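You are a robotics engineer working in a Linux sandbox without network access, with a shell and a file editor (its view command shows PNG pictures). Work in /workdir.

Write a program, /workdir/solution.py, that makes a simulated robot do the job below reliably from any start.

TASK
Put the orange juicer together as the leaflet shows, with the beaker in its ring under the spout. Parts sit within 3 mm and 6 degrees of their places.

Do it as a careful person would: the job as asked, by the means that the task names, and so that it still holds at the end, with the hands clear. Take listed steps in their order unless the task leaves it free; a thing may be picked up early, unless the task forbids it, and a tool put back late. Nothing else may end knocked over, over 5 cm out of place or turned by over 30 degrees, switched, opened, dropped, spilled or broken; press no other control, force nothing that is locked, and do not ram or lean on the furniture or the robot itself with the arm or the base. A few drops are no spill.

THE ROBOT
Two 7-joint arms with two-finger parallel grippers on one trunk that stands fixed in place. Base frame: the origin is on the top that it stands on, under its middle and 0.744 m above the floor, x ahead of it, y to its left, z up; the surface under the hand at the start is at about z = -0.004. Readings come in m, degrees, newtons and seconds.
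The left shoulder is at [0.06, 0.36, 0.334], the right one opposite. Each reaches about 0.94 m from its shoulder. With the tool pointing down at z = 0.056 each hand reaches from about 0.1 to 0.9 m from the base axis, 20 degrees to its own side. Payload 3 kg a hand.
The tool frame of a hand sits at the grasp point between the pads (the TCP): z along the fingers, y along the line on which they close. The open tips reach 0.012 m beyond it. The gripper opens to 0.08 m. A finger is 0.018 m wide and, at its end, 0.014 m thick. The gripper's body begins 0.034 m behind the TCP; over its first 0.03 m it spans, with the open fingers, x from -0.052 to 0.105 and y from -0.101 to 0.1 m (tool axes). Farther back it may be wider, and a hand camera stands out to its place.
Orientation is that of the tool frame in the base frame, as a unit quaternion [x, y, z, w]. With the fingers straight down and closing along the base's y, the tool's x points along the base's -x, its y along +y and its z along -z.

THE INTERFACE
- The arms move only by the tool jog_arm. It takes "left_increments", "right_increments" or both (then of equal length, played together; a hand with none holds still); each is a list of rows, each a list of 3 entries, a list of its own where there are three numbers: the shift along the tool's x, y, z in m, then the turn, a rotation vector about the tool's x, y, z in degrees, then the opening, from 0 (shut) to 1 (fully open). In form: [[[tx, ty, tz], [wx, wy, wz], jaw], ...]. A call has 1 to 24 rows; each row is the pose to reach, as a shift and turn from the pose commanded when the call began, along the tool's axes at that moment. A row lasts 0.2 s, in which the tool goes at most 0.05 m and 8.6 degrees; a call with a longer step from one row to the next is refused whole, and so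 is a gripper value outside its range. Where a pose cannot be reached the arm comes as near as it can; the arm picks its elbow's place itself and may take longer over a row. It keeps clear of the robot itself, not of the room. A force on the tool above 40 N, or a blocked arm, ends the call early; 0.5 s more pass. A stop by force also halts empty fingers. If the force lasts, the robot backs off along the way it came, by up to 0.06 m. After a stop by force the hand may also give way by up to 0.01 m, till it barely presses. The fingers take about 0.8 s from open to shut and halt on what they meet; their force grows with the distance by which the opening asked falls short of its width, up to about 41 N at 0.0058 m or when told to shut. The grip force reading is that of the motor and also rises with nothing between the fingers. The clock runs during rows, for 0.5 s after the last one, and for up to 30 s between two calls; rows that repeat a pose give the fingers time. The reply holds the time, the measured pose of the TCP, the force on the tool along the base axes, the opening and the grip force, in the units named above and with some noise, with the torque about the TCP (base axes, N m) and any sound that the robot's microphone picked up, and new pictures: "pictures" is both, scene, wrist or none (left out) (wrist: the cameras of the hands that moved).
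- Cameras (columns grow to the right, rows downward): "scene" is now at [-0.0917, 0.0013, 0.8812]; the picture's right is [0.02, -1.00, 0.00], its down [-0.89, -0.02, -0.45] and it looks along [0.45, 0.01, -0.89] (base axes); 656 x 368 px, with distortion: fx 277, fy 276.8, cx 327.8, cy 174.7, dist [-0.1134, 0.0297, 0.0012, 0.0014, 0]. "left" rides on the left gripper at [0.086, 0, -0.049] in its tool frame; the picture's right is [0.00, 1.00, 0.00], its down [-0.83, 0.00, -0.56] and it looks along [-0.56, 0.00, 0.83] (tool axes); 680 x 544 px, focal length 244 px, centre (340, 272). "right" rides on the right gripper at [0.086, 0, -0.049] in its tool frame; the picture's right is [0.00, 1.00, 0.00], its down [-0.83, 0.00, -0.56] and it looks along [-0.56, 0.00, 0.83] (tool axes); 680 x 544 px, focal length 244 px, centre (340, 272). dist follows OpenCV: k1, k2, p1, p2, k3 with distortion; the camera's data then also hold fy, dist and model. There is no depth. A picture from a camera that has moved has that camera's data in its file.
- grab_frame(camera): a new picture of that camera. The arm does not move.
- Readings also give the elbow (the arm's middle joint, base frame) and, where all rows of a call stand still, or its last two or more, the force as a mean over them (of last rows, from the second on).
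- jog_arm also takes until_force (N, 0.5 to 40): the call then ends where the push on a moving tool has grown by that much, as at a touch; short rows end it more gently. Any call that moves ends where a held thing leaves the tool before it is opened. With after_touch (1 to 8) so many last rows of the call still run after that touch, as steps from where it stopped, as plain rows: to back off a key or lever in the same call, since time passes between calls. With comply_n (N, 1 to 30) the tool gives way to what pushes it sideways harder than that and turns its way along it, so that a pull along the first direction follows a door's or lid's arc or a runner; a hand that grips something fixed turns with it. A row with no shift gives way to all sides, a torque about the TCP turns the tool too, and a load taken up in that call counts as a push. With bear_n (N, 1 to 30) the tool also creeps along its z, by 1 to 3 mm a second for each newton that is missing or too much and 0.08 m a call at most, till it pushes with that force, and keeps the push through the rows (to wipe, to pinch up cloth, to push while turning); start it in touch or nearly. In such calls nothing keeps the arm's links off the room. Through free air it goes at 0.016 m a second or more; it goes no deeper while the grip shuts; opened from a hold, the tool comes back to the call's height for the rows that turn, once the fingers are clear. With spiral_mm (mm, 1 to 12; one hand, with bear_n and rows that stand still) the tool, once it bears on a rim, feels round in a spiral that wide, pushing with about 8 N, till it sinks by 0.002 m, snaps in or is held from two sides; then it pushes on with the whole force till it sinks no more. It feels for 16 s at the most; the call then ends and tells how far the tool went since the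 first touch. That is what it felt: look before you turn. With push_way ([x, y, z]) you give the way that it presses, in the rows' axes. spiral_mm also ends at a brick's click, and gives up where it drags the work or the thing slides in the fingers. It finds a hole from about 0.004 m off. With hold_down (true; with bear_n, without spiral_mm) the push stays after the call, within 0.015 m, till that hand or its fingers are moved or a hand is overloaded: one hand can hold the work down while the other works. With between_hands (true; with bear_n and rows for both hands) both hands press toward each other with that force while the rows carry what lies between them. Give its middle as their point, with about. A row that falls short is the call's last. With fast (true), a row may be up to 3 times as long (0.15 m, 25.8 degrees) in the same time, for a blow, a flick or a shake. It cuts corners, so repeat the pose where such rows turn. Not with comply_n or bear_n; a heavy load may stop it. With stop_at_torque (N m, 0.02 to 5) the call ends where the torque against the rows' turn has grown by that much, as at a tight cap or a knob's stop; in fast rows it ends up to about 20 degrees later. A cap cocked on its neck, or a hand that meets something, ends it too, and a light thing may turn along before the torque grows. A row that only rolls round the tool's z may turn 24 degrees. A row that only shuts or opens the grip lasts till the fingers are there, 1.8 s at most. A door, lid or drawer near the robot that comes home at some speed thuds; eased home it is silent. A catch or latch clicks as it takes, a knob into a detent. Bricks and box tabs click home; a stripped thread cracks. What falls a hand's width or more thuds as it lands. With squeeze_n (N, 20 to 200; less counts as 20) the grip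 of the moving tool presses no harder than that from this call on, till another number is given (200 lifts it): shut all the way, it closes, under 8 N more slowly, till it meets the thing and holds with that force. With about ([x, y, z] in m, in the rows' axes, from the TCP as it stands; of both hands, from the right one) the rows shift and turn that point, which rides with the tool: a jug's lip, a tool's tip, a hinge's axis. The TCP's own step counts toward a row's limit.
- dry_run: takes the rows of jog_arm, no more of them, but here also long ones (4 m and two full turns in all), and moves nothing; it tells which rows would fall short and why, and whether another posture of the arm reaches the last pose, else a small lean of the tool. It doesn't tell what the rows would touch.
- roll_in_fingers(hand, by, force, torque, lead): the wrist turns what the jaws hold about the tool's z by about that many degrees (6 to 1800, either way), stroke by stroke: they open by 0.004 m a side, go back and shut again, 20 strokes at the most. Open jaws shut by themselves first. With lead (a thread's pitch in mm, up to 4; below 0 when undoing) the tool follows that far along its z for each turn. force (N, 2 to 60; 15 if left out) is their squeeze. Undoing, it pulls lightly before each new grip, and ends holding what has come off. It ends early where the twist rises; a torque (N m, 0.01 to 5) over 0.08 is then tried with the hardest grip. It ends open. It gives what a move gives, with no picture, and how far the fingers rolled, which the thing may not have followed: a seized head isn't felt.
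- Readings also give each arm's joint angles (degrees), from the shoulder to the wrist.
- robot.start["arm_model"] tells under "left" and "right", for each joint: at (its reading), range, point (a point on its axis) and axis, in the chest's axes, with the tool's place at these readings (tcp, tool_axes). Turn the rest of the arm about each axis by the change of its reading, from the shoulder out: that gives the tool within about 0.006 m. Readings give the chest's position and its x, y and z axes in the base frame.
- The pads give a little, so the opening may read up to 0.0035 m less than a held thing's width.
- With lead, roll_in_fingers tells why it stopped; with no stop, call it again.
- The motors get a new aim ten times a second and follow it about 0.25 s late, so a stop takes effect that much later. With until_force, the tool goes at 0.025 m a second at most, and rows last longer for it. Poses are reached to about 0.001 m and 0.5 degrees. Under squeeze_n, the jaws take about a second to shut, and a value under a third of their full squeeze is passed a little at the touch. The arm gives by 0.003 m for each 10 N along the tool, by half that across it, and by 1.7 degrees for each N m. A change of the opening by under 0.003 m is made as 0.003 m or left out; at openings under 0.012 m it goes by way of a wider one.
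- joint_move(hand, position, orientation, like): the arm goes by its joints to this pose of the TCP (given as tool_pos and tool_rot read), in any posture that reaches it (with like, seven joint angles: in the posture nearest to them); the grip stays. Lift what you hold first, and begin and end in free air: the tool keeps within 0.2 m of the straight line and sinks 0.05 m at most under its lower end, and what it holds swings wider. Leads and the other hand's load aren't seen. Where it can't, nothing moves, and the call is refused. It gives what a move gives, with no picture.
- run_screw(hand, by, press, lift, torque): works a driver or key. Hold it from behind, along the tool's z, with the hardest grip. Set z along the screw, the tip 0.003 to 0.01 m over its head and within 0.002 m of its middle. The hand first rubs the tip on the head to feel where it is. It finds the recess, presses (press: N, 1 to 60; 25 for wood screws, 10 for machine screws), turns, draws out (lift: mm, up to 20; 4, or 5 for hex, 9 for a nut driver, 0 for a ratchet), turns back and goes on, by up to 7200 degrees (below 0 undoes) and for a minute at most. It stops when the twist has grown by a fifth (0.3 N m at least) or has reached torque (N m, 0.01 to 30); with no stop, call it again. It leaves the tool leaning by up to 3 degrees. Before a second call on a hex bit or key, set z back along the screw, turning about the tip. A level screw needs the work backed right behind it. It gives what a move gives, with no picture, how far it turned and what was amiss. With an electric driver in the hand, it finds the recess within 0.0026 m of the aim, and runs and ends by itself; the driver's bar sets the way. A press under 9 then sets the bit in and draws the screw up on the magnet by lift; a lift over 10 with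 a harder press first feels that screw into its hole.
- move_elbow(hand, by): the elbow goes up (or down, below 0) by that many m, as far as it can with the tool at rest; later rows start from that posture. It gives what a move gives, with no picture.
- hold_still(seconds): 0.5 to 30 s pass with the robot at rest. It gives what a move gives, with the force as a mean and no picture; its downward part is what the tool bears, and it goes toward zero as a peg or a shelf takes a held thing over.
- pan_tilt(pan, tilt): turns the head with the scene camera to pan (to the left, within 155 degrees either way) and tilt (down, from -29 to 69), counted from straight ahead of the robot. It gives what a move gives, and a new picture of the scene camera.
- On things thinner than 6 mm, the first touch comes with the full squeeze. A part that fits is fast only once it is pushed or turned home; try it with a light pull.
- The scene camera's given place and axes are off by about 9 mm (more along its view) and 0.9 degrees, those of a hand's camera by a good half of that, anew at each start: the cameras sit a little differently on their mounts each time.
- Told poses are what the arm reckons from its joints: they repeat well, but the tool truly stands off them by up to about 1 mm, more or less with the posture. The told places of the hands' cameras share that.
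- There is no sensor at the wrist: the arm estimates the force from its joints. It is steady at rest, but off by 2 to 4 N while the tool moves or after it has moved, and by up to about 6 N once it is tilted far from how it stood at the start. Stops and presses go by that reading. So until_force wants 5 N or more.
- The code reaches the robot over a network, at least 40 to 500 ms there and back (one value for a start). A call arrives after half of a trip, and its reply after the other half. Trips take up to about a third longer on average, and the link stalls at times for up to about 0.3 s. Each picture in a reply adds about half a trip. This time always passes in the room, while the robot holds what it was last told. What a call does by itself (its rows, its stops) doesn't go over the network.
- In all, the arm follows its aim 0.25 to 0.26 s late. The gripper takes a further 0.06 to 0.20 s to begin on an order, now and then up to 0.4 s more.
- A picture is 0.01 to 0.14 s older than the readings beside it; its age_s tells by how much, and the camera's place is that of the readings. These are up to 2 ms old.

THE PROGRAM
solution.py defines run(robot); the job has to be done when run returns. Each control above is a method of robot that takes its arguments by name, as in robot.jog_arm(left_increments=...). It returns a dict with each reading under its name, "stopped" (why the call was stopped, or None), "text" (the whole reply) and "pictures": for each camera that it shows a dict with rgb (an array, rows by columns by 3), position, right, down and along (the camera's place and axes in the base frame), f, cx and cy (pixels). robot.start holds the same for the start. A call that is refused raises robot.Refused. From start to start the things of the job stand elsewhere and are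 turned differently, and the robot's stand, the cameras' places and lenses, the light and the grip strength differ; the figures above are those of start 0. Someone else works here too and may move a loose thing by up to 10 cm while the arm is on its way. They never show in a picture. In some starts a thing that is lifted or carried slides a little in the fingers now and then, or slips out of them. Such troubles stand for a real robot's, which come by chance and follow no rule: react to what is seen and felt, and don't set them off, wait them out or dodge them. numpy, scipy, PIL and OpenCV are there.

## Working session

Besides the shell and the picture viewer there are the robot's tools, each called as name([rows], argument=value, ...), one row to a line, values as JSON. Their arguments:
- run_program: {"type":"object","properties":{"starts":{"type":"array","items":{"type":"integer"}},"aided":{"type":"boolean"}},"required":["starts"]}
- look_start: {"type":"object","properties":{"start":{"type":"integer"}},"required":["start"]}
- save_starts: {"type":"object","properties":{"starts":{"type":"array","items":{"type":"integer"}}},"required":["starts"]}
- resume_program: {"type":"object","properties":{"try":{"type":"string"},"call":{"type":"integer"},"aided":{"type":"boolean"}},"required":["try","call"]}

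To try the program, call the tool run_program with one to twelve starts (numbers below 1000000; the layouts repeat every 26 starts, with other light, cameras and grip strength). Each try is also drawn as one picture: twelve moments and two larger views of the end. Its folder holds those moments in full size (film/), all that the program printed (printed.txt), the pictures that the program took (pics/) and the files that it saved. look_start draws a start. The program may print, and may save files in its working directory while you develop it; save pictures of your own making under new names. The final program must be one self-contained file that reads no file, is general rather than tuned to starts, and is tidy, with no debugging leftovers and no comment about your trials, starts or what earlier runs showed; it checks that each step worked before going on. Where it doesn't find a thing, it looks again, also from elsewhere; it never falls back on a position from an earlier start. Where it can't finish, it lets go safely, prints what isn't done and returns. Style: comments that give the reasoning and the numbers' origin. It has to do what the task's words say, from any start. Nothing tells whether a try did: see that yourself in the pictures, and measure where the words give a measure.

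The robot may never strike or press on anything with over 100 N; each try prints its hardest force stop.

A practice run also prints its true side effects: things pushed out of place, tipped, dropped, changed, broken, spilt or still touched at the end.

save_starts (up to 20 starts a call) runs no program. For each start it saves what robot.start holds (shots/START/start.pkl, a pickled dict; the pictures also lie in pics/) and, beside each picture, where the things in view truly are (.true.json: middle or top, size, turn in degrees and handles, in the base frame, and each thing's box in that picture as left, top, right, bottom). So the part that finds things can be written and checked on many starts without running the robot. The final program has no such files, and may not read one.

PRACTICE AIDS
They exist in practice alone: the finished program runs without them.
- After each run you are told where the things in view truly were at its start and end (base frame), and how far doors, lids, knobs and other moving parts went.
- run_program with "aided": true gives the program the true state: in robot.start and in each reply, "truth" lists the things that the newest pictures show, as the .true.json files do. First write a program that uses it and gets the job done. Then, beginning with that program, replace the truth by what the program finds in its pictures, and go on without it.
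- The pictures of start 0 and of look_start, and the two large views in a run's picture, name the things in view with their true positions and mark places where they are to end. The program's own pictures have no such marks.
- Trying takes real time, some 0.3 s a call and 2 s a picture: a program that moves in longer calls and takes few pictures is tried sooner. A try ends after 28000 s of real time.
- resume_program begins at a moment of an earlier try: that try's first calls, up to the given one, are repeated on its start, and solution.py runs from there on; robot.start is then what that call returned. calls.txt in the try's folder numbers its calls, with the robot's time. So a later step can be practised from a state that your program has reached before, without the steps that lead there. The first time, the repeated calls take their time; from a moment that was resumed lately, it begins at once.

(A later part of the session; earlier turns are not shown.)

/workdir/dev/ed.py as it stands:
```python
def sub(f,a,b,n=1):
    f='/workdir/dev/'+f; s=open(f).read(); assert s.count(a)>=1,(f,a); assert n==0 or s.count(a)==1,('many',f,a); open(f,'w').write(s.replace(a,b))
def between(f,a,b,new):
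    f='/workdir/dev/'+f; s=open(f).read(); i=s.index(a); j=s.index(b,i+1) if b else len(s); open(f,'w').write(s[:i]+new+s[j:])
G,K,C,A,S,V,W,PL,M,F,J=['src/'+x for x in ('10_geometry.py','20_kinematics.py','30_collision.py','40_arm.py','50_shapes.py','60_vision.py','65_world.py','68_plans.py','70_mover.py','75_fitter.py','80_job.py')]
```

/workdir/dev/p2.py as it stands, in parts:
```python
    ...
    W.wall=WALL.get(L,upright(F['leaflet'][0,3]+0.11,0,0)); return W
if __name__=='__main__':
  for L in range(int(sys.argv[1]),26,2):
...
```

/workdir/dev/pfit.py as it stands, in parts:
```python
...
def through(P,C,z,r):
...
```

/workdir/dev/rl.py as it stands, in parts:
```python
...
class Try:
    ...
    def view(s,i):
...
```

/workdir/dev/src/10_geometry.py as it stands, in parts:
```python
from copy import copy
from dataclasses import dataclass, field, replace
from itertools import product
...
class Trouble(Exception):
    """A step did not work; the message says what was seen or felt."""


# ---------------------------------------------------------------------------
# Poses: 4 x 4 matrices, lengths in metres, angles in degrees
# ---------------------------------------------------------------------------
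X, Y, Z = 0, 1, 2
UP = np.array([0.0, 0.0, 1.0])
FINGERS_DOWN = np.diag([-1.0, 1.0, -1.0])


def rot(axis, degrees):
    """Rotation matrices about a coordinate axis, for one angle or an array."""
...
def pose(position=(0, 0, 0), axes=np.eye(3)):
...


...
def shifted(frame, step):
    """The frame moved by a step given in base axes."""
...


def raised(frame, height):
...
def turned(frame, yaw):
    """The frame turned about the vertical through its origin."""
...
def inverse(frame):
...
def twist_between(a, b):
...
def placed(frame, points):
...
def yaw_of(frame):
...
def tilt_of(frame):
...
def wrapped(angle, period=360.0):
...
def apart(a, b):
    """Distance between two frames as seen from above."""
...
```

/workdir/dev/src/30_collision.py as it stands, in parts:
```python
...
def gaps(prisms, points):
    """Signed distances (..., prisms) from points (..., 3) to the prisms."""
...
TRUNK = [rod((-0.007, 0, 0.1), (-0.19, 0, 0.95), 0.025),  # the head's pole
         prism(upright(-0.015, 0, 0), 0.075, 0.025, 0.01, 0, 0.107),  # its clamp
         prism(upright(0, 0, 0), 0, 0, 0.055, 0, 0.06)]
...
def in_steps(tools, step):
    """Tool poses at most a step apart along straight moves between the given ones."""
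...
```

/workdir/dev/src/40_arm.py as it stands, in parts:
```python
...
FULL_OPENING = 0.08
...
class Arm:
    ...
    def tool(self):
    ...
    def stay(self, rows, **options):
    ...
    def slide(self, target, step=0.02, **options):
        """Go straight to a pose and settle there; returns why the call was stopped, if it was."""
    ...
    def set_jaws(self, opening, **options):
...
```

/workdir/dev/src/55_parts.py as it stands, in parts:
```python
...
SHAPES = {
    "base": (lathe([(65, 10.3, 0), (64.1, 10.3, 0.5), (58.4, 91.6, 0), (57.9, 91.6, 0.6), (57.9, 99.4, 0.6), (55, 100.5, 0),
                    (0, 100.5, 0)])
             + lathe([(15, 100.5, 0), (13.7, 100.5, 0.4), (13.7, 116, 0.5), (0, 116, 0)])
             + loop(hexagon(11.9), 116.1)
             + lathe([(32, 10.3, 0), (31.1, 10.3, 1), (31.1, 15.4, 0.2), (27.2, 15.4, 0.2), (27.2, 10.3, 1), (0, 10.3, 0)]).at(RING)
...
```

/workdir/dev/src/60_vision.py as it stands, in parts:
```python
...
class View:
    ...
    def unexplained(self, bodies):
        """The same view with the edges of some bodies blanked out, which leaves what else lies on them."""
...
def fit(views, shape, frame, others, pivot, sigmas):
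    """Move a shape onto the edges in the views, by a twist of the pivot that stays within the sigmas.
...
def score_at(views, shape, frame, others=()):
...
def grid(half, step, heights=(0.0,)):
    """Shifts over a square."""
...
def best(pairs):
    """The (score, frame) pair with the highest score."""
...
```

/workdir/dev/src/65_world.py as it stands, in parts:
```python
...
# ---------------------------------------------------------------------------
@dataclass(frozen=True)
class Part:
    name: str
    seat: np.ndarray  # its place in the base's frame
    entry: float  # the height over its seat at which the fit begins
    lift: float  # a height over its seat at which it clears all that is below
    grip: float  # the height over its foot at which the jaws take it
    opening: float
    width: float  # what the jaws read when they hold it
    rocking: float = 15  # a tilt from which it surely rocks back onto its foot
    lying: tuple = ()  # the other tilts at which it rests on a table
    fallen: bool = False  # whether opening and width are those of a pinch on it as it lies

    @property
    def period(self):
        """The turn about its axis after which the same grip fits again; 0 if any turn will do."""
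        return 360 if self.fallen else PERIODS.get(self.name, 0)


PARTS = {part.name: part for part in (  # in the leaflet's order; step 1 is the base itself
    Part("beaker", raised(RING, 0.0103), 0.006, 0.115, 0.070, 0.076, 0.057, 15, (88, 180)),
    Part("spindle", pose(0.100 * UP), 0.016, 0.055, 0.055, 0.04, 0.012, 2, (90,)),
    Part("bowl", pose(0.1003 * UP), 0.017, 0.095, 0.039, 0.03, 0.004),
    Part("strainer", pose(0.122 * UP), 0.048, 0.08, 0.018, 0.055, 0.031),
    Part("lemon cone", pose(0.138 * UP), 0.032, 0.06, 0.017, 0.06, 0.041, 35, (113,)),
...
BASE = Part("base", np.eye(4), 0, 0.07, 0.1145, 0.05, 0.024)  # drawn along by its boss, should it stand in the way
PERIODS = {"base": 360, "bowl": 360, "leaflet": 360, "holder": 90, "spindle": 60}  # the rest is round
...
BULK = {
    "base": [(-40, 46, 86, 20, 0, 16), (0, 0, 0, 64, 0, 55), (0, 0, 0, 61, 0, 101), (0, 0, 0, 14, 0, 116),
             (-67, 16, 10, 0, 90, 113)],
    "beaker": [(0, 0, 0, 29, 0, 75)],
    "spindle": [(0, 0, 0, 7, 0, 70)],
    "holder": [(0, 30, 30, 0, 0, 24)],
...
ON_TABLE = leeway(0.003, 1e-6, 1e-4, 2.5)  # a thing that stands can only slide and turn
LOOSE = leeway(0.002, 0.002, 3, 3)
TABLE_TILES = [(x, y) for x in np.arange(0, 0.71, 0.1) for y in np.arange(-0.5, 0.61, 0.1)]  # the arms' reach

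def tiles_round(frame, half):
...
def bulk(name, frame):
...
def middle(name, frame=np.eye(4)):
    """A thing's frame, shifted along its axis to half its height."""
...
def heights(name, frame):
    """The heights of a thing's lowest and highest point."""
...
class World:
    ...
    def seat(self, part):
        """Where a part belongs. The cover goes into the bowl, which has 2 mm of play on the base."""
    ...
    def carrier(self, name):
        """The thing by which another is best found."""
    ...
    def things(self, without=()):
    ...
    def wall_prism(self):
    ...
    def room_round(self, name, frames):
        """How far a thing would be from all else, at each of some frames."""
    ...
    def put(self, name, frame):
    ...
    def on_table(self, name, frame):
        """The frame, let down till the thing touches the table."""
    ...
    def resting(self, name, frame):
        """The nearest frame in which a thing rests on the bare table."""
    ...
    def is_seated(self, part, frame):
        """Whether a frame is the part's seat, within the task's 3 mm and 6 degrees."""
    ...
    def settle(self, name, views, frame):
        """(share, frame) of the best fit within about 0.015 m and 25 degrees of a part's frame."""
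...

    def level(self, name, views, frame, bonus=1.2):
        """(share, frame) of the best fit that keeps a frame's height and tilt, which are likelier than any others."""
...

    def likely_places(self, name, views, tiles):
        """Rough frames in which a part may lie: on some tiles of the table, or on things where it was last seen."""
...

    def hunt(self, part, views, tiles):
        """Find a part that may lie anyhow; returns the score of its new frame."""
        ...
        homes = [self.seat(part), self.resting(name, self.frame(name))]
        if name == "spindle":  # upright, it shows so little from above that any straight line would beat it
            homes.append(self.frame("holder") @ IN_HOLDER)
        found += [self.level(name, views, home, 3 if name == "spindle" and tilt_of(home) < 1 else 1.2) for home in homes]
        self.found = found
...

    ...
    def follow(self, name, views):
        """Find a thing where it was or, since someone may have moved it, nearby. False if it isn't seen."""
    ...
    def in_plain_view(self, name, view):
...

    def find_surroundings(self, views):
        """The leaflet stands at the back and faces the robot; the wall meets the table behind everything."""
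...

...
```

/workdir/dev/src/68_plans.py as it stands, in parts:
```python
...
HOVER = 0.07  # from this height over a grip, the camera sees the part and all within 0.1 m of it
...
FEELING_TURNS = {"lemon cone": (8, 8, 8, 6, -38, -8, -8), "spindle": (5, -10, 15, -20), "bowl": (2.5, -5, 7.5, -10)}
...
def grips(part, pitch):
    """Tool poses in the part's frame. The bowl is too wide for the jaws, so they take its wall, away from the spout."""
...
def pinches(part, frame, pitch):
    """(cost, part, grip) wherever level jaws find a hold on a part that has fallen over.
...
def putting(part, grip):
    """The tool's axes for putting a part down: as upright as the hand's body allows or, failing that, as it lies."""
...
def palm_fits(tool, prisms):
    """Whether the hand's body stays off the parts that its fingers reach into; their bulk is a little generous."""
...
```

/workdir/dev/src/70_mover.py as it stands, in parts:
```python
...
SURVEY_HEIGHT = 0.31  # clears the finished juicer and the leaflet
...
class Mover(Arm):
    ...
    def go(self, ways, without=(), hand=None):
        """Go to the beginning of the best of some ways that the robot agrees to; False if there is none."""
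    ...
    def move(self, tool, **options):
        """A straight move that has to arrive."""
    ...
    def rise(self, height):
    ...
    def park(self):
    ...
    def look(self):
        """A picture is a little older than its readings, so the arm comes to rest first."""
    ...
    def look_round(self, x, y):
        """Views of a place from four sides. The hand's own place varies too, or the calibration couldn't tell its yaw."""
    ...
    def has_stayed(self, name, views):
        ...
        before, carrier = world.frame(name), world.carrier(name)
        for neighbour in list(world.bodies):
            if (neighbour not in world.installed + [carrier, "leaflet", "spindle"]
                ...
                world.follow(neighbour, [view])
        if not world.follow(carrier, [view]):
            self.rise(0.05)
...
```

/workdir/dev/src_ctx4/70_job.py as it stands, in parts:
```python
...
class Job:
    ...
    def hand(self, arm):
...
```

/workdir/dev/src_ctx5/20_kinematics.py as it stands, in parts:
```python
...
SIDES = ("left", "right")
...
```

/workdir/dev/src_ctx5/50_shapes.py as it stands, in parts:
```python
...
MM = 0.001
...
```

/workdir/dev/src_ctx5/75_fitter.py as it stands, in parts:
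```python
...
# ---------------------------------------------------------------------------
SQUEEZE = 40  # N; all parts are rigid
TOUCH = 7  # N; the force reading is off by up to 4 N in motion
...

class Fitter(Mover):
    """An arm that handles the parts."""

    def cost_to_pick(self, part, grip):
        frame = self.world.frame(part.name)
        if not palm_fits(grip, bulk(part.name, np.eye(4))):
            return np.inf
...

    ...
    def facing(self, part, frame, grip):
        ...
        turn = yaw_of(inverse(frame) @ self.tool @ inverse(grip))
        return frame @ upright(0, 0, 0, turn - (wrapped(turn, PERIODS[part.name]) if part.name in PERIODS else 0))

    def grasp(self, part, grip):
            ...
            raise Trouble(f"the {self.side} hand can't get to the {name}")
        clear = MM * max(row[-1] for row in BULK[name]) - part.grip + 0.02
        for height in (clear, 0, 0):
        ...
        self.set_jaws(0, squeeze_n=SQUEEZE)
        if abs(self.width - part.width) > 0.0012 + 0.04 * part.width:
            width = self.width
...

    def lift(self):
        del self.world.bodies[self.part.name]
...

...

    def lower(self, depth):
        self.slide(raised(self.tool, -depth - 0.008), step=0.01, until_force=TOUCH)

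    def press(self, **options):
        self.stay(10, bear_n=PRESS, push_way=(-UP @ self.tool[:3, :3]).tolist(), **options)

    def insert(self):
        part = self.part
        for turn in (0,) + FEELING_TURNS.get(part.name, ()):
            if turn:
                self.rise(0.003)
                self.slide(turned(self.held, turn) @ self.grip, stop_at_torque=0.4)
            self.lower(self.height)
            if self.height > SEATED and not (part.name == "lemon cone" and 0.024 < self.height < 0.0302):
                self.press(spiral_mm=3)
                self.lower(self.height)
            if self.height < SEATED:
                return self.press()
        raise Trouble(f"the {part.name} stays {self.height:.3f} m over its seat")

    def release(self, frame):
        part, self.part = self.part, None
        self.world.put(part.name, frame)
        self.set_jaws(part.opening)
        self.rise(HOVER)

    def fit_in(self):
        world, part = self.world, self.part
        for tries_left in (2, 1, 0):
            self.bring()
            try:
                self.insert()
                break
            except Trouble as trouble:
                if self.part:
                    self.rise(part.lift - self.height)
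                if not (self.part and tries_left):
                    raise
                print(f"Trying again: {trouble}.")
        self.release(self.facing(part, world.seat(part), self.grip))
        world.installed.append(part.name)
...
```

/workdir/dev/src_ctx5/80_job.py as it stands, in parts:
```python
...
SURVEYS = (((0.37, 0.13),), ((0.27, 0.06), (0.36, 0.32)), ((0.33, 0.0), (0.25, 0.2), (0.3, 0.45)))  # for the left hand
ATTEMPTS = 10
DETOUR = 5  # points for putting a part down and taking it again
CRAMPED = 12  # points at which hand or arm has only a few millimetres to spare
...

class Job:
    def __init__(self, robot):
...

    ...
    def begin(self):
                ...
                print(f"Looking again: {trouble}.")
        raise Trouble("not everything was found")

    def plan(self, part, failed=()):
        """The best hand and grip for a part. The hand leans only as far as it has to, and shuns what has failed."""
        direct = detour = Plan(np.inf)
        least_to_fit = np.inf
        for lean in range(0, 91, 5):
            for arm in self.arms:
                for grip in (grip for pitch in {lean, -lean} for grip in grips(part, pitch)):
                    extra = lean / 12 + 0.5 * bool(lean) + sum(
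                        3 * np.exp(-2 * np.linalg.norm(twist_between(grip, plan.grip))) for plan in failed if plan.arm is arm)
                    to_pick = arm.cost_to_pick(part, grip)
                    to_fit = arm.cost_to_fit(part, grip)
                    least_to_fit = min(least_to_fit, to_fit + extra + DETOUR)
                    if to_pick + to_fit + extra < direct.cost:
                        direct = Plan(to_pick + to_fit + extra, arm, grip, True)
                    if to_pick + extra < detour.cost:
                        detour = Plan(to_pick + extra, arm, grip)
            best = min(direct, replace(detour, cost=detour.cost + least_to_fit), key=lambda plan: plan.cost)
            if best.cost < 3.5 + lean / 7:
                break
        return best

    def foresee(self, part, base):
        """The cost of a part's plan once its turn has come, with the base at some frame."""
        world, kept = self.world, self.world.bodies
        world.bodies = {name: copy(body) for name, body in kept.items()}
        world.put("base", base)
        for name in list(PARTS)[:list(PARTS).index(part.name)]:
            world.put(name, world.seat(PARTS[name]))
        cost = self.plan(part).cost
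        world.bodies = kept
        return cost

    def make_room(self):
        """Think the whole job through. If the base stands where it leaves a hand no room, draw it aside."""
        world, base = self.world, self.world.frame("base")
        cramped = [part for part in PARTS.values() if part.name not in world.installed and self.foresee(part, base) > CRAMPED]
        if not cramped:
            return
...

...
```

```bash
cd /workdir/dev; export OMP_NUM_THREADS=1; cat > /tmp/ed2.py <<'E'
from ed import *
sub(G,'''    """A step did not work; the message says what was seen or felt."""

''','''    """A step did not work; the message says what was seen or felt."""


class Slip(Trouble):
    """A part has left the hand."""


class Stuck(Exception):
    """The job can't go on, and trying again would not help."""

''')
sub(W,'''    def find_surroundings(''','''    def follow_neighbours(self, name, views):
        """Keep track of the loose things round a thing, as far as the views show them."""
        for other in list(self.bodies):
            if (other not in self.installed + [self.carrier(name), "leaflet", "spindle"]
                    and apart(self.frame(other), self.frame(name)) < 0.25
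                    and any(self.in_plain_view(other, view) for view in views)):
                self.follow(other, views)

    def looks_seated(self, part, views):
        """Whether the views show a part in its seat, and not just close to it."""
        name, others = part.name, self.others([part.name])
        views = [view.unexplained(others) for view in views]
        frame = best([self.level(name, views, self.frame(name), known=True), self.settle(name, views, self.frame(name))])[1]
        return self.is_seated(part, frame) and score_at(views, SHAPES[name], frame, others) > self.SEEN

    def find_surroundings(''')
between(W,'    def level(','    def likely_places(','''    def level(self, name, views, frame, known=False):
        """(share, frame) of the best fit at a frame's height and tilt, with a bonus since these are likelier than others.

        An upright spindle shows so little from above that any straight line would beat it without a large one.
        """
        share, frame = fit(views, SHAPES[name], frame, self.others([name]), pose(frame[:3, 3]), ON_TABLE)
        return share * (3 if known and name == "spindle" and tilt_of(frame) < 1 else 1.2), frame

''')
sub(W,'''        if name == "spindle":  # upright, it shows so little from above that any straight line would beat it
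''','''        if name == "spindle":
''')
sub(W,'''home, 3 if name == "spindle" and tilt_of(home) < 1 else 1.2) for home in homes]''','''home, known=True) for home in homes]''')
between(M,'        for neighbour in list(world.bodies):','        if not world.follow(carrier','''        world.follow_neighbours(name, [view])
''')

between(F,'SQUEEZE = 40','class Fitter','''SQUEEZE = 30  # N; all parts are rigid and light
TOUCH = 7  # N; the force reading is off by up to 4 N in motion
SEATED = 0.002  # a part that misses its seat stays at least 0.004 m too high
SPINDLE_CORNERS = 0.01386  # across the corners of a hexagon with 0.012 m across its flats
MIDDLE = np.array([0.33, 0, 0])  # of the table, where both hands reach well


''')
sub(F,'if not palm_fits(grip, bulk(part.name, np.eye(4))):','if not (part.fallen or palm_fits(grip, bulk(part.name, np.eye(4)))):')
sub(F,'(wrapped(turn, PERIODS[part.name]) if part.name in PERIODS else 0)','(wrapped(turn, part.period) if part.period else 0)')
sub(F,'clear = MM * max(row[-1] for row in BULK[name]) - part.grip + 0.02','clear = min(heights(name, frame)[1] - (frame @ grip)[Z, 3] + 0.02, HOVER)')
sub(F,'''        if abs(self.width - part.width) > 0.0012 + 0.04 * part.width:''','''        if part is PARTS["spindle"]:
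            frame = self.square_up(frame, grip)
        if abs(self.width - part.width) > 0.0012 + (0.3 if part.fallen else 0.04) * part.width:''')
sub(F,'''    def lift(self):''','''    def square_up(self, frame, grip):
        """The spindle's true frame. Jaws that meet its hexagon askew stay wider, which tells the angle but not its sign."""
        way, before = 1, np.inf
        for _ in range(3):
            askew = 30 - np.degrees(np.arccos(min((self.width + 0.00015) / SPINDLE_CORNERS, 1)))  # the pads give
            if askew < 3.5:
                break
            way, before = way if askew < before else -way, askew
            frame = turned(frame, way * askew)
            self.set_jaws(0.024)
            self.move(frame @ grip)
            self.set_jaws(0)
        return frame

    def lift(self):''')
between(F,'    def lower(self, depth):',None,'''    def lower(self, depth):
        """Go down slowly, till a touch or a little past the given depth."""
        self.slide(raised(self.tool, -depth - 0.003), step=0.002, until_force=TOUCH)

    def insert(self, circling):
        """Lower the part into its seat. Where it stops short it feels for the fit by turning and, if told, by circling."""
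        part = self.part
        enough = part.entry / 2 if part.name == "spindle" else SEATED  # its place in the fingers can't be seen
        for turn in (0,) + FEELING_TURNS.get(part.name, ()):
            if turn:
                self.rise(0.003)
                self.slide(turned(self.held, turn) @ self.grip, stop_at_torque=0.4)
            self.lower(self.height)
            on_hexagon = part.name == "lemon cone" and 0.024 < self.height < 0.0302  # centred, but not yet keyed
            if self.height > enough and not on_hexagon:
                if circling:
                    self.stay(10, bear_n=6, spiral_mm=3, push_way=(-UP @ self.tool[:3, :3]).tolist())
                    self.lower(self.height)
                self.look()  # it may only have slid down in the fingers
            if self.height < enough:
                return True
        return False

    def release(self, frame):
        part, self.part = self.part, None
        self.world.put(part.name, frame)
        self.set_jaws(part.opening)
        self.rise(HOVER)

    def fit_in(self):
        world, part = self.world, self.part
        for circling in (False, True, True):
            self.bring()
            if self.insert(circling):
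                break
            print(f"The {part.name} stays {self.height:.3f} m over its seat.")
            self.rise(part.lift - self.height)
        else:
            raise Trouble(f"the {part.name} does not go in")
        self.release(self.facing(part, world.seat(part), self.grip))
        world.installed.append(part.name)
        views = [self.look()]
        if not (world.follow("base", views) and world.looks_seated(part, views)):
            world.installed.pop()
            raise Trouble(f"the {part.name} does not look seated")

    def set_down(self):
        """Put the held part on a roomy spot. If it has to lie, its top should point to the robot, for the next pinch."""
        world, name = self.world, self.part.name
        end = world.on_table(name, putting(self.part, self.grip) @ inverse(self.grip))
        frames = np.array([shifted(turned(end, yaw), MIDDLE + shift) for shift in grid(0.3, 0.03) for yaw in range(0, 360, 30)])
        room = world.room_round(name, frames)
        cost = (10 * np.linalg.norm(frames[:, :2, 3] - MIDDLE[:2], axis=1) - 50 * np.minimum(room, 0.1)
                + (tilt_of(end) > FALLEN) * frames[:, X, Z])
        ways = [([raised(frames[k] @ self.grip, height) for height in (HOVER, 0.012)], cost[k])
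                for k in np.argsort(cost)[:400] if room[k] > 0.01]
        if not self.go(ways):
            raise Trouble(f"there is no room to put the {name} down")
        self.lower(heights(name, self.held)[0] - world.table)
        self.release(world.resting(name, self.held))

    def back_off(self):
        """Draw the hand up out of whatever it is in, and empty it."""
        if self.tool[Z, 3] < SURVEY_HEIGHT - 0.05:
            self.rise(0.05)
        if self.part:
            self.set_down()
''')
sub(W,'TABLE_TILES =','FALLEN = 45  # a tilt beyond which a part has to be stood up before it can be fitted\nTABLE_TILES =')

sub(J,'ATTEMPTS = 10\n','ROUNDS = 25  # for one part; slips and things moved by others use them up too\nFAILURES = 7  # for one part, other than slips\n')
between(J,'@dataclass\nclass Plan','class Job','''@dataclass
class Plan:
    cost: float = np.inf
    arm: Fitter = None
    part: Part = None
    grip: np.ndarray = None
    direct: bool = False  # whether that grip also serves at the seat


def cheapest(*plans):
    return min(plans, key=lambda plan: plan.cost)


def shunned(arm, grip, failed):
    """The cost of a grip's likeness to those that have failed."""
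    return sum(3 * np.exp(-2 * np.linalg.norm(twist_between(grip, plan.grip))) for plan in failed if plan.arm is arm)


''')
sub(J,'raise Trouble("not everything was found")','raise Stuck("not everything was found")')
between(J,'    def plan(self','    def foresee(','''    def plan(self, part, failed=()):
        """The best hand and grip for a part. The hand leans only as far as it has to."""
        if tilt_of(self.world.frame(part.name)) > FALLEN:
            return self.plan_rescue(part, failed)
        direct = detour = Plan()
        least_to_fit = np.inf
        for lean in range(0, 91, 5):
            for arm, pitch in product(self.arms, {lean, -lean}):
                for grip in grips(part, pitch):
                    extra = lean / 12 + 0.5 * bool(lean) + shunned(arm, grip, failed)
                    to_pick, to_fit = arm.cost_to_pick(part, grip), arm.cost_to_fit(part, grip)
                    least_to_fit = min(least_to_fit, to_fit + extra + DETOUR)
                    direct = cheapest(direct, Plan(to_pick + to_fit + extra, arm, part, grip, True))
                    detour = cheapest(detour, Plan(to_pick + extra, arm, part, grip))
            chosen = cheapest(direct, replace(detour, cost=detour.cost + least_to_fit))
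            if chosen.cost < 3.5 + lean / 7:
                break
        return chosen

    def plan_rescue(self, part, failed):
        """The best hand and pinch for a fallen part: one that stands it up, or else one that gets it into the open.

        The hand shares the quarter turn between a lean at the pick and one at putting it down.
        """
        offers, chosen = [], Plan()
        for pitch in range(-60, 61, 10):
            for cost, pinched, grip in pinches(part, self.world.frame(part.name), pitch):
                end = putting(pinched, grip)
                tilt = tilt_of(end @ inverse(grip))
                cost += (pitch ** 2 + (180 - tilt_of(end)) ** 2) / 40 ** 2 + (2 * DETOUR if tilt > part.rocking else tilt / 10)
                offers += [Plan(cost + shunned(arm, grip, failed), arm, pinched, grip) for arm in self.arms]
        for offer in sorted(offers, key=lambda plan: plan.cost):
            if offer.cost < chosen.cost - 1:
                chosen = cheapest(chosen, replace(offer, cost=offer.cost + offer.arm.cost_to_pick(offer.part, offer.grip)))
        return chosen

''')
between(J,'    def make_room(',None,'''    def plan_room(self, failed):
        """Think the whole job through. If the base stands where it leaves a hand no room: a plan to draw it aside."""
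        world, base = self.world, self.world.frame("base")
        if "spindle" in world.installed:  # it fills the boss, by which the base is drawn
            return None
        cramped = [part for part in PARTS.values()
                   if part.name not in world.installed and tilt_of(world.frame(part.name)) < FALLEN
                   and self.foresee(part, base) > CRAMPED]
        if not cramped:
            return None
        steps = [pose(length * rot(Z, bearing)[:, X]) for length in (0.05, 0.1) for bearing in range(0, 360, 30)]
        rooms = [world.room_round("base", np.array(in_steps([base, base @ step], 0.02)[1:])) for step in steps]
        for k in np.argsort([-room[-1] for room in rooms])[:10]:
            if rooms[k].min() > 0.01 and all(self.foresee(part, base @ steps[k]) < CRAMPED for part in cramped):
                plan = self.plan(replace(BASE, seat=steps[k]), failed)
                if plan.direct:
                    return plan
        return None

    def find(self, part):
        """Look for a part round the place where it was last seen, and failing that all over the table.

        What is found from afar is looked at again from close by.
        """
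        world, name, surveys = self.world, part.name, list(SURVEYS[1:])
        for _ in range(6):
            last = world.frame(name)
            arm = self.arms[int(last[Y, 3] < 0)]
            arm.other.park()
            arm.set_jaws(FULL_OPENING)
            views = arm.look_round(*last[:2, 3])
            world.follow_neighbours(name, views)
            if views and world.hunt(part, views, tiles_round(last, 0.2)) > World.SEEN + 0.05:
                if apart(world.frame(name), last) < 0.1:
                    return
            elif surveys:
                world.hunt(part, self.survey(surveys.pop(0)), TABLE_TILES)
            else:
                break
        raise Stuck(f"the {name} is nowhere to be seen")

    def carry_out(self, plan):
        """Returns whether the part has to be looked for afterwards."""
        arm = plan.arm
        if plan.cost == np.inf:
            raise Trouble("no hand reaches both the part and its seat")
        arm.other.park()
        if not arm.grasp(plan.part, plan.grip):
            return False
        if plan.part.name == "base":
            arm.drag()
            return False
        arm.lift()
        if plan.direct:
            arm.fit_in()
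        else:
            arm.set_down()
        return plan.part.fallen

    def handle(self, part):
        """Fit a part into its seat. After any trouble the hands are emptied, and the part is looked for afresh."""
        world, failed, in_doubt = self.world, [], False
        for _ in range(ROUNDS):
            plan = Plan()
            try:
                if in_doubt:
                    for arm in self.arms:
                        arm.back_off()
                    self.find(part)
                    if world.is_seated(part, world.frame(part.name)):
                        world.installed.append(part.name)
                if part.name in world.installed:
                    return
                if len(failed) >= FAILURES:
                    break
                plan = self.plan_room(failed) or self.plan(part, failed)
                in_doubt = self.carry_out(plan)
            except Trouble as trouble:
                print(f"Trying again: {trouble}.")
                in_doubt = True
                if not isinstance(trouble, Slip):
                    failed.append(plan)
        raise Stuck(f"the {part.name} could not be fitted")

    def withdraw(self):
        """Leave the hands empty and clear of everything."""
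        for arm in self.arms:
            with suppress(Trouble):
                arm.back_off()
            with suppress(Trouble):
                if arm.part:  # there is no way to a free spot, so it is let down right here
                    arm.slide(raised(arm.tool, self.world.table - heights(arm.part.name, arm.held)[0]), until_force=TOUCH)
                    arm.release(arm.held)
                arm.park()


def run(robot):
    job = Job(robot)
    try:
        job.begin()
        for part in PARTS.values():
            job.handle(part)
            print(f"The {part.name} is in its place.")
        print("The juicer is put together.")
    except (Stuck, Trouble) as reason:
        missing = ", ".join(name for name in PARTS if name not in job.world.installed)
        print(f"Not done, since {reason}. Still to be fitted: {missing}.")
    job.withdraw()
''')
sub(G,'from copy import copy\n','from contextlib import suppress\nfrom copy import copy\n')
E
PYTHONPATH=. python3 /tmp/ed2.py; cat > p9.py <<'E'
from p2 import *
class FL:
    def __init__(s): s.start={f'{a}_grip_width':0.08 for a in SIDES}
def job(L):
    j=Job(FL()); j.world=world(L)
    for a in j.arms: a.world=j.world
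    return j
def desc(j,p):
    if p.cost==np.inf: return 'NONE'
    f=j.world.frame(p.part.name); t=f@p.grip; e=putting(p.part,p.grip)
    return f"{p.cost:.1f} {p.arm.side[0]} pitch {np.degrees(np.arcsin(t[2,0])):.0f}/{np.degrees(np.arcsin(e[2,0])):.0f} skew {np.degrees(np.arcsin(min(1,abs(p.grip[2,1])))):.0f} at {p.grip[2,3]*1000:.0f} z {(t[2,3]-j.world.table)*1000:.0f} w {p.part.width*1000:.0f}/{p.part.opening*1000:.0f} end {tilt_of(e@inverse(p.grip)):.0f}"
def lay(W,n,x,y,yaw): return W.resting(n,pose((x,y,0),rot(Z,yaw)@rot(Y,PARTS[n].lying[0]))@inverse(middle(n)))
def gap(W,n,f): return gaps(W.things([n])+TRUNK+[W.wall_prism()],placed(f,SHAPES[n].edges['point'])).min()
if __name__=='__main__':
  rng=np.random.default_rng(int(sys.argv[1])); roll=int(sys.argv[2])
  for n in sys.argv[4:]:
    for _ in range(int(sys.argv[3])):
        L=int(rng.integers(26)); j=job(L); W=j.world
        if len(W.bodies)<10: continue
        for m in list(PARTS)[:list(PARTS).index(n)]: W.put(m,W.seat(PARTS[m])); W.installed.append(m)
        p0=W.frame(n)[:2,3]
        while True:
            yaw=rng.uniform(0,360); f=lay(W,n,*p0+rng.normal(size=2)*0.08,yaw)
            if gap(W,n,f)>0 and f[0,3]>0: break
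        if roll:
            d=rot(Z,yaw+90)[:,0]*0.003
            if d[0]<0: d=-d
            while gap(W,n,f)>0.001 and abs(f[1,3])<0.55: f=shifted(f,d)
        W.put(n,f); t0=time.process_time(); p=j.plan(PARTS[n])
        near=min([(gaps(q,placed(f,SHAPES[n].edges['point'])).min(),k) for k,q in [('wall',[W.wall_prism()]),('trunk',TRUNK)]+[(k,bulk(k,b.frame)) for k,b in W.bodies.items() if k!=n]])
        print(n[:3],L,f[:2,3].round(2),f'{wrapped(yaw-yaw_of(W.wall)):.0f} {near[1][:5]} {near[0]*1000:.0f}:',desc(j,p),round(time.process_time()-t0),flush=True)
E
(timeout 560 python3 p9.py 1 0 8 beaker spindle > /tmp/a.txt 2>&1 & timeout 560 python3 p9.py 2 0 8 "orange cone" "lemon cone" > /tmp/b.txt 2>&1; wait); cat /tmp/a.txt /tmp/b.txt
```

```text
bea 12 [ 0.54 -0.19] -16 wall 88: 5.2 r pitch -10/70 skew 0 at 38 z 34 w 56/76 end 8 0
bea 13 [ 0.35 -0.09] 112 base 31: 3.5 r pitch 40/-48 skew 0 at 64 z 29 w 58/78 end 0 0
bea 6 [0.59 0.08] -166 base 71: 4.3 l pitch 40/-48 skew 0 at 64 z 35 w 58/78 end 0 1
bea 10 [ 0.14 -0.14] -173 trunk 69: 6.1 l pitch -10/70 skew 0 at 38 z 34 w 56/76 end 8 0
bea 3 [ 0.56 -0.16] 164 cover 55: 5.4 r pitch 20/-58 skew 0 at 64 z 35 w 58/78 end 10 0
bea 7 [0.39 0.2 ] 72 leafl 44: 6.1 l pitch -10/70 skew 0 at 38 z 34 w 56/76 end 8 0
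bea 1 [0.29 0.07] -98 holde 73: 3.5 l pitch 40/-48 skew 0 at 64 z 29 w 58/78 end 0 0
bea 7 [0.42 0.37] 57 leafl 1: 13.7 l pitch 20/20 skew 15 at 28 z 33 w 60/80 end 88 1
spi 11 [0.37 0.13] -83 lemon 35: 13.1 r pitch 10/10 skew 0 at 26 z 14 w 14/34 end 90 4
spi 16 [0.28 0.21] 53 holde 8: 15.7 r pitch 20/20 skew 0 at 26 z 15 w 14/34 end 90 3
spi 19 [0.23 0.33] 33 bowl 14: 17.0 r pitch 0/0 skew 15 at 26 z 12 w 17/42 end 90 2
spi 20 [0.14 0.22] -44 lemon 3: 17.5 r pitch -10/-10 skew 0 at 60 z 14 w 14/34 end 90 3
spi 23 [0.23 0.09] -125 holde 41: 12.9 r pitch 10/10 skew 0 at 26 z 14 w 14/34 end 90 3
spi 0 [0.33 0.13] 170 holde 18: 16.5 r pitch 20/20 skew 0 at 60 z 15 w 14/34 end 90 2
spi 14 [0.27 0.01] 88 base 58: 12.5 r pitch 10/10 skew 0 at 26 z 14 w 14/34 end 90 3
spi 15 [0.23 0.16] -106 base 3: 21.2 l pitch -30/-29 skew 90 at 35 z 15 w 70/80 end 90 2
ora 21 [ 0.44 -0.19] 113 cover 5: 7.5 r pitch 50/-38 skew 0 at 17 z 32 w 58/78 end 31 1
ora 6 [ 0.52 -0.14] -148 cover 31: 11.3 r pitch 10/10 skew 38 at 14 z 32 w 62/80 end 119 1
ora 22 [ 0.15 -0.12] 99 base 50: 8.8 l pitch -20/64 skew 0 at 17 z 32 w 58/78 end 35 1
ora 1 [ 0.28 -0.24] 55 trunk 134: 6.4 r pitch 50/-38 skew 0 at 20 z 26 w 57/78 end 31 1
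ora 24 [0.46 0.09] -132 base 7: 17.7 l pitch 20/20 skew 38 at 14 z 32 w 62/80 end 119 2
ora 10 [ 0.54 -0.09] 177 base 62: 11.5 r pitch 0/0 skew 38 at 14 z 32 w 62/80 end 119 1
ora 25 [ 0.6  -0.21] -21 wall 64: 11.4 r pitch -0/0 skew 0 at 17 z 32 w 57/78 end 119 1
ora 8 [ 0.27 -0.24] 45 cover 28: 11.8 l pitch 0/0 skew 38 at 14 z 32 w 62/80 end 119 1
lem 11 [0.38 0.09] -118 base 74: 11.0 l pitch 0/0 skew 0 at 16 z 20 w 42/74 end 113 1
lem 22 [0.37 0.24] 146 leafl 94: 8.1 l pitch -20/59 skew 0 at 16 z 20 w 42/74 end 34 1
lem 12 [0.04 0.18] -59 trunk 58: 8.3 r pitch -30/58 skew 0 at 16 z 20 w 42/74 end 25 1
lem 22 [0.36 0.27] 122 leafl 97: 8.4 l pitch -20/59 skew 0 at 16 z 20 w 42/74 end 34 1
lem 6 [0.19 0.26] 61 trunk 40: 12.7 r pitch -10/-10 skew 41 at 10 z 26 w 51/71 end 113 2
lem 2 [0.33 0.35] -5 holde 80: 6.0 l pitch -30/58 skew 0 at 16 z 20 w 42/74 end 25 1
lem 6 [0.16 0.26] 137 trunk 8: 14.1 r pitch -30/-30 skew 0 at 16 z 20 w 42/74 end 113 2
lem 1 [0.39 0.13] 3 base 11: 14.0 r pitch -20/-20 skew 0 at 13 z 26 w 42/74 end 113 2
```

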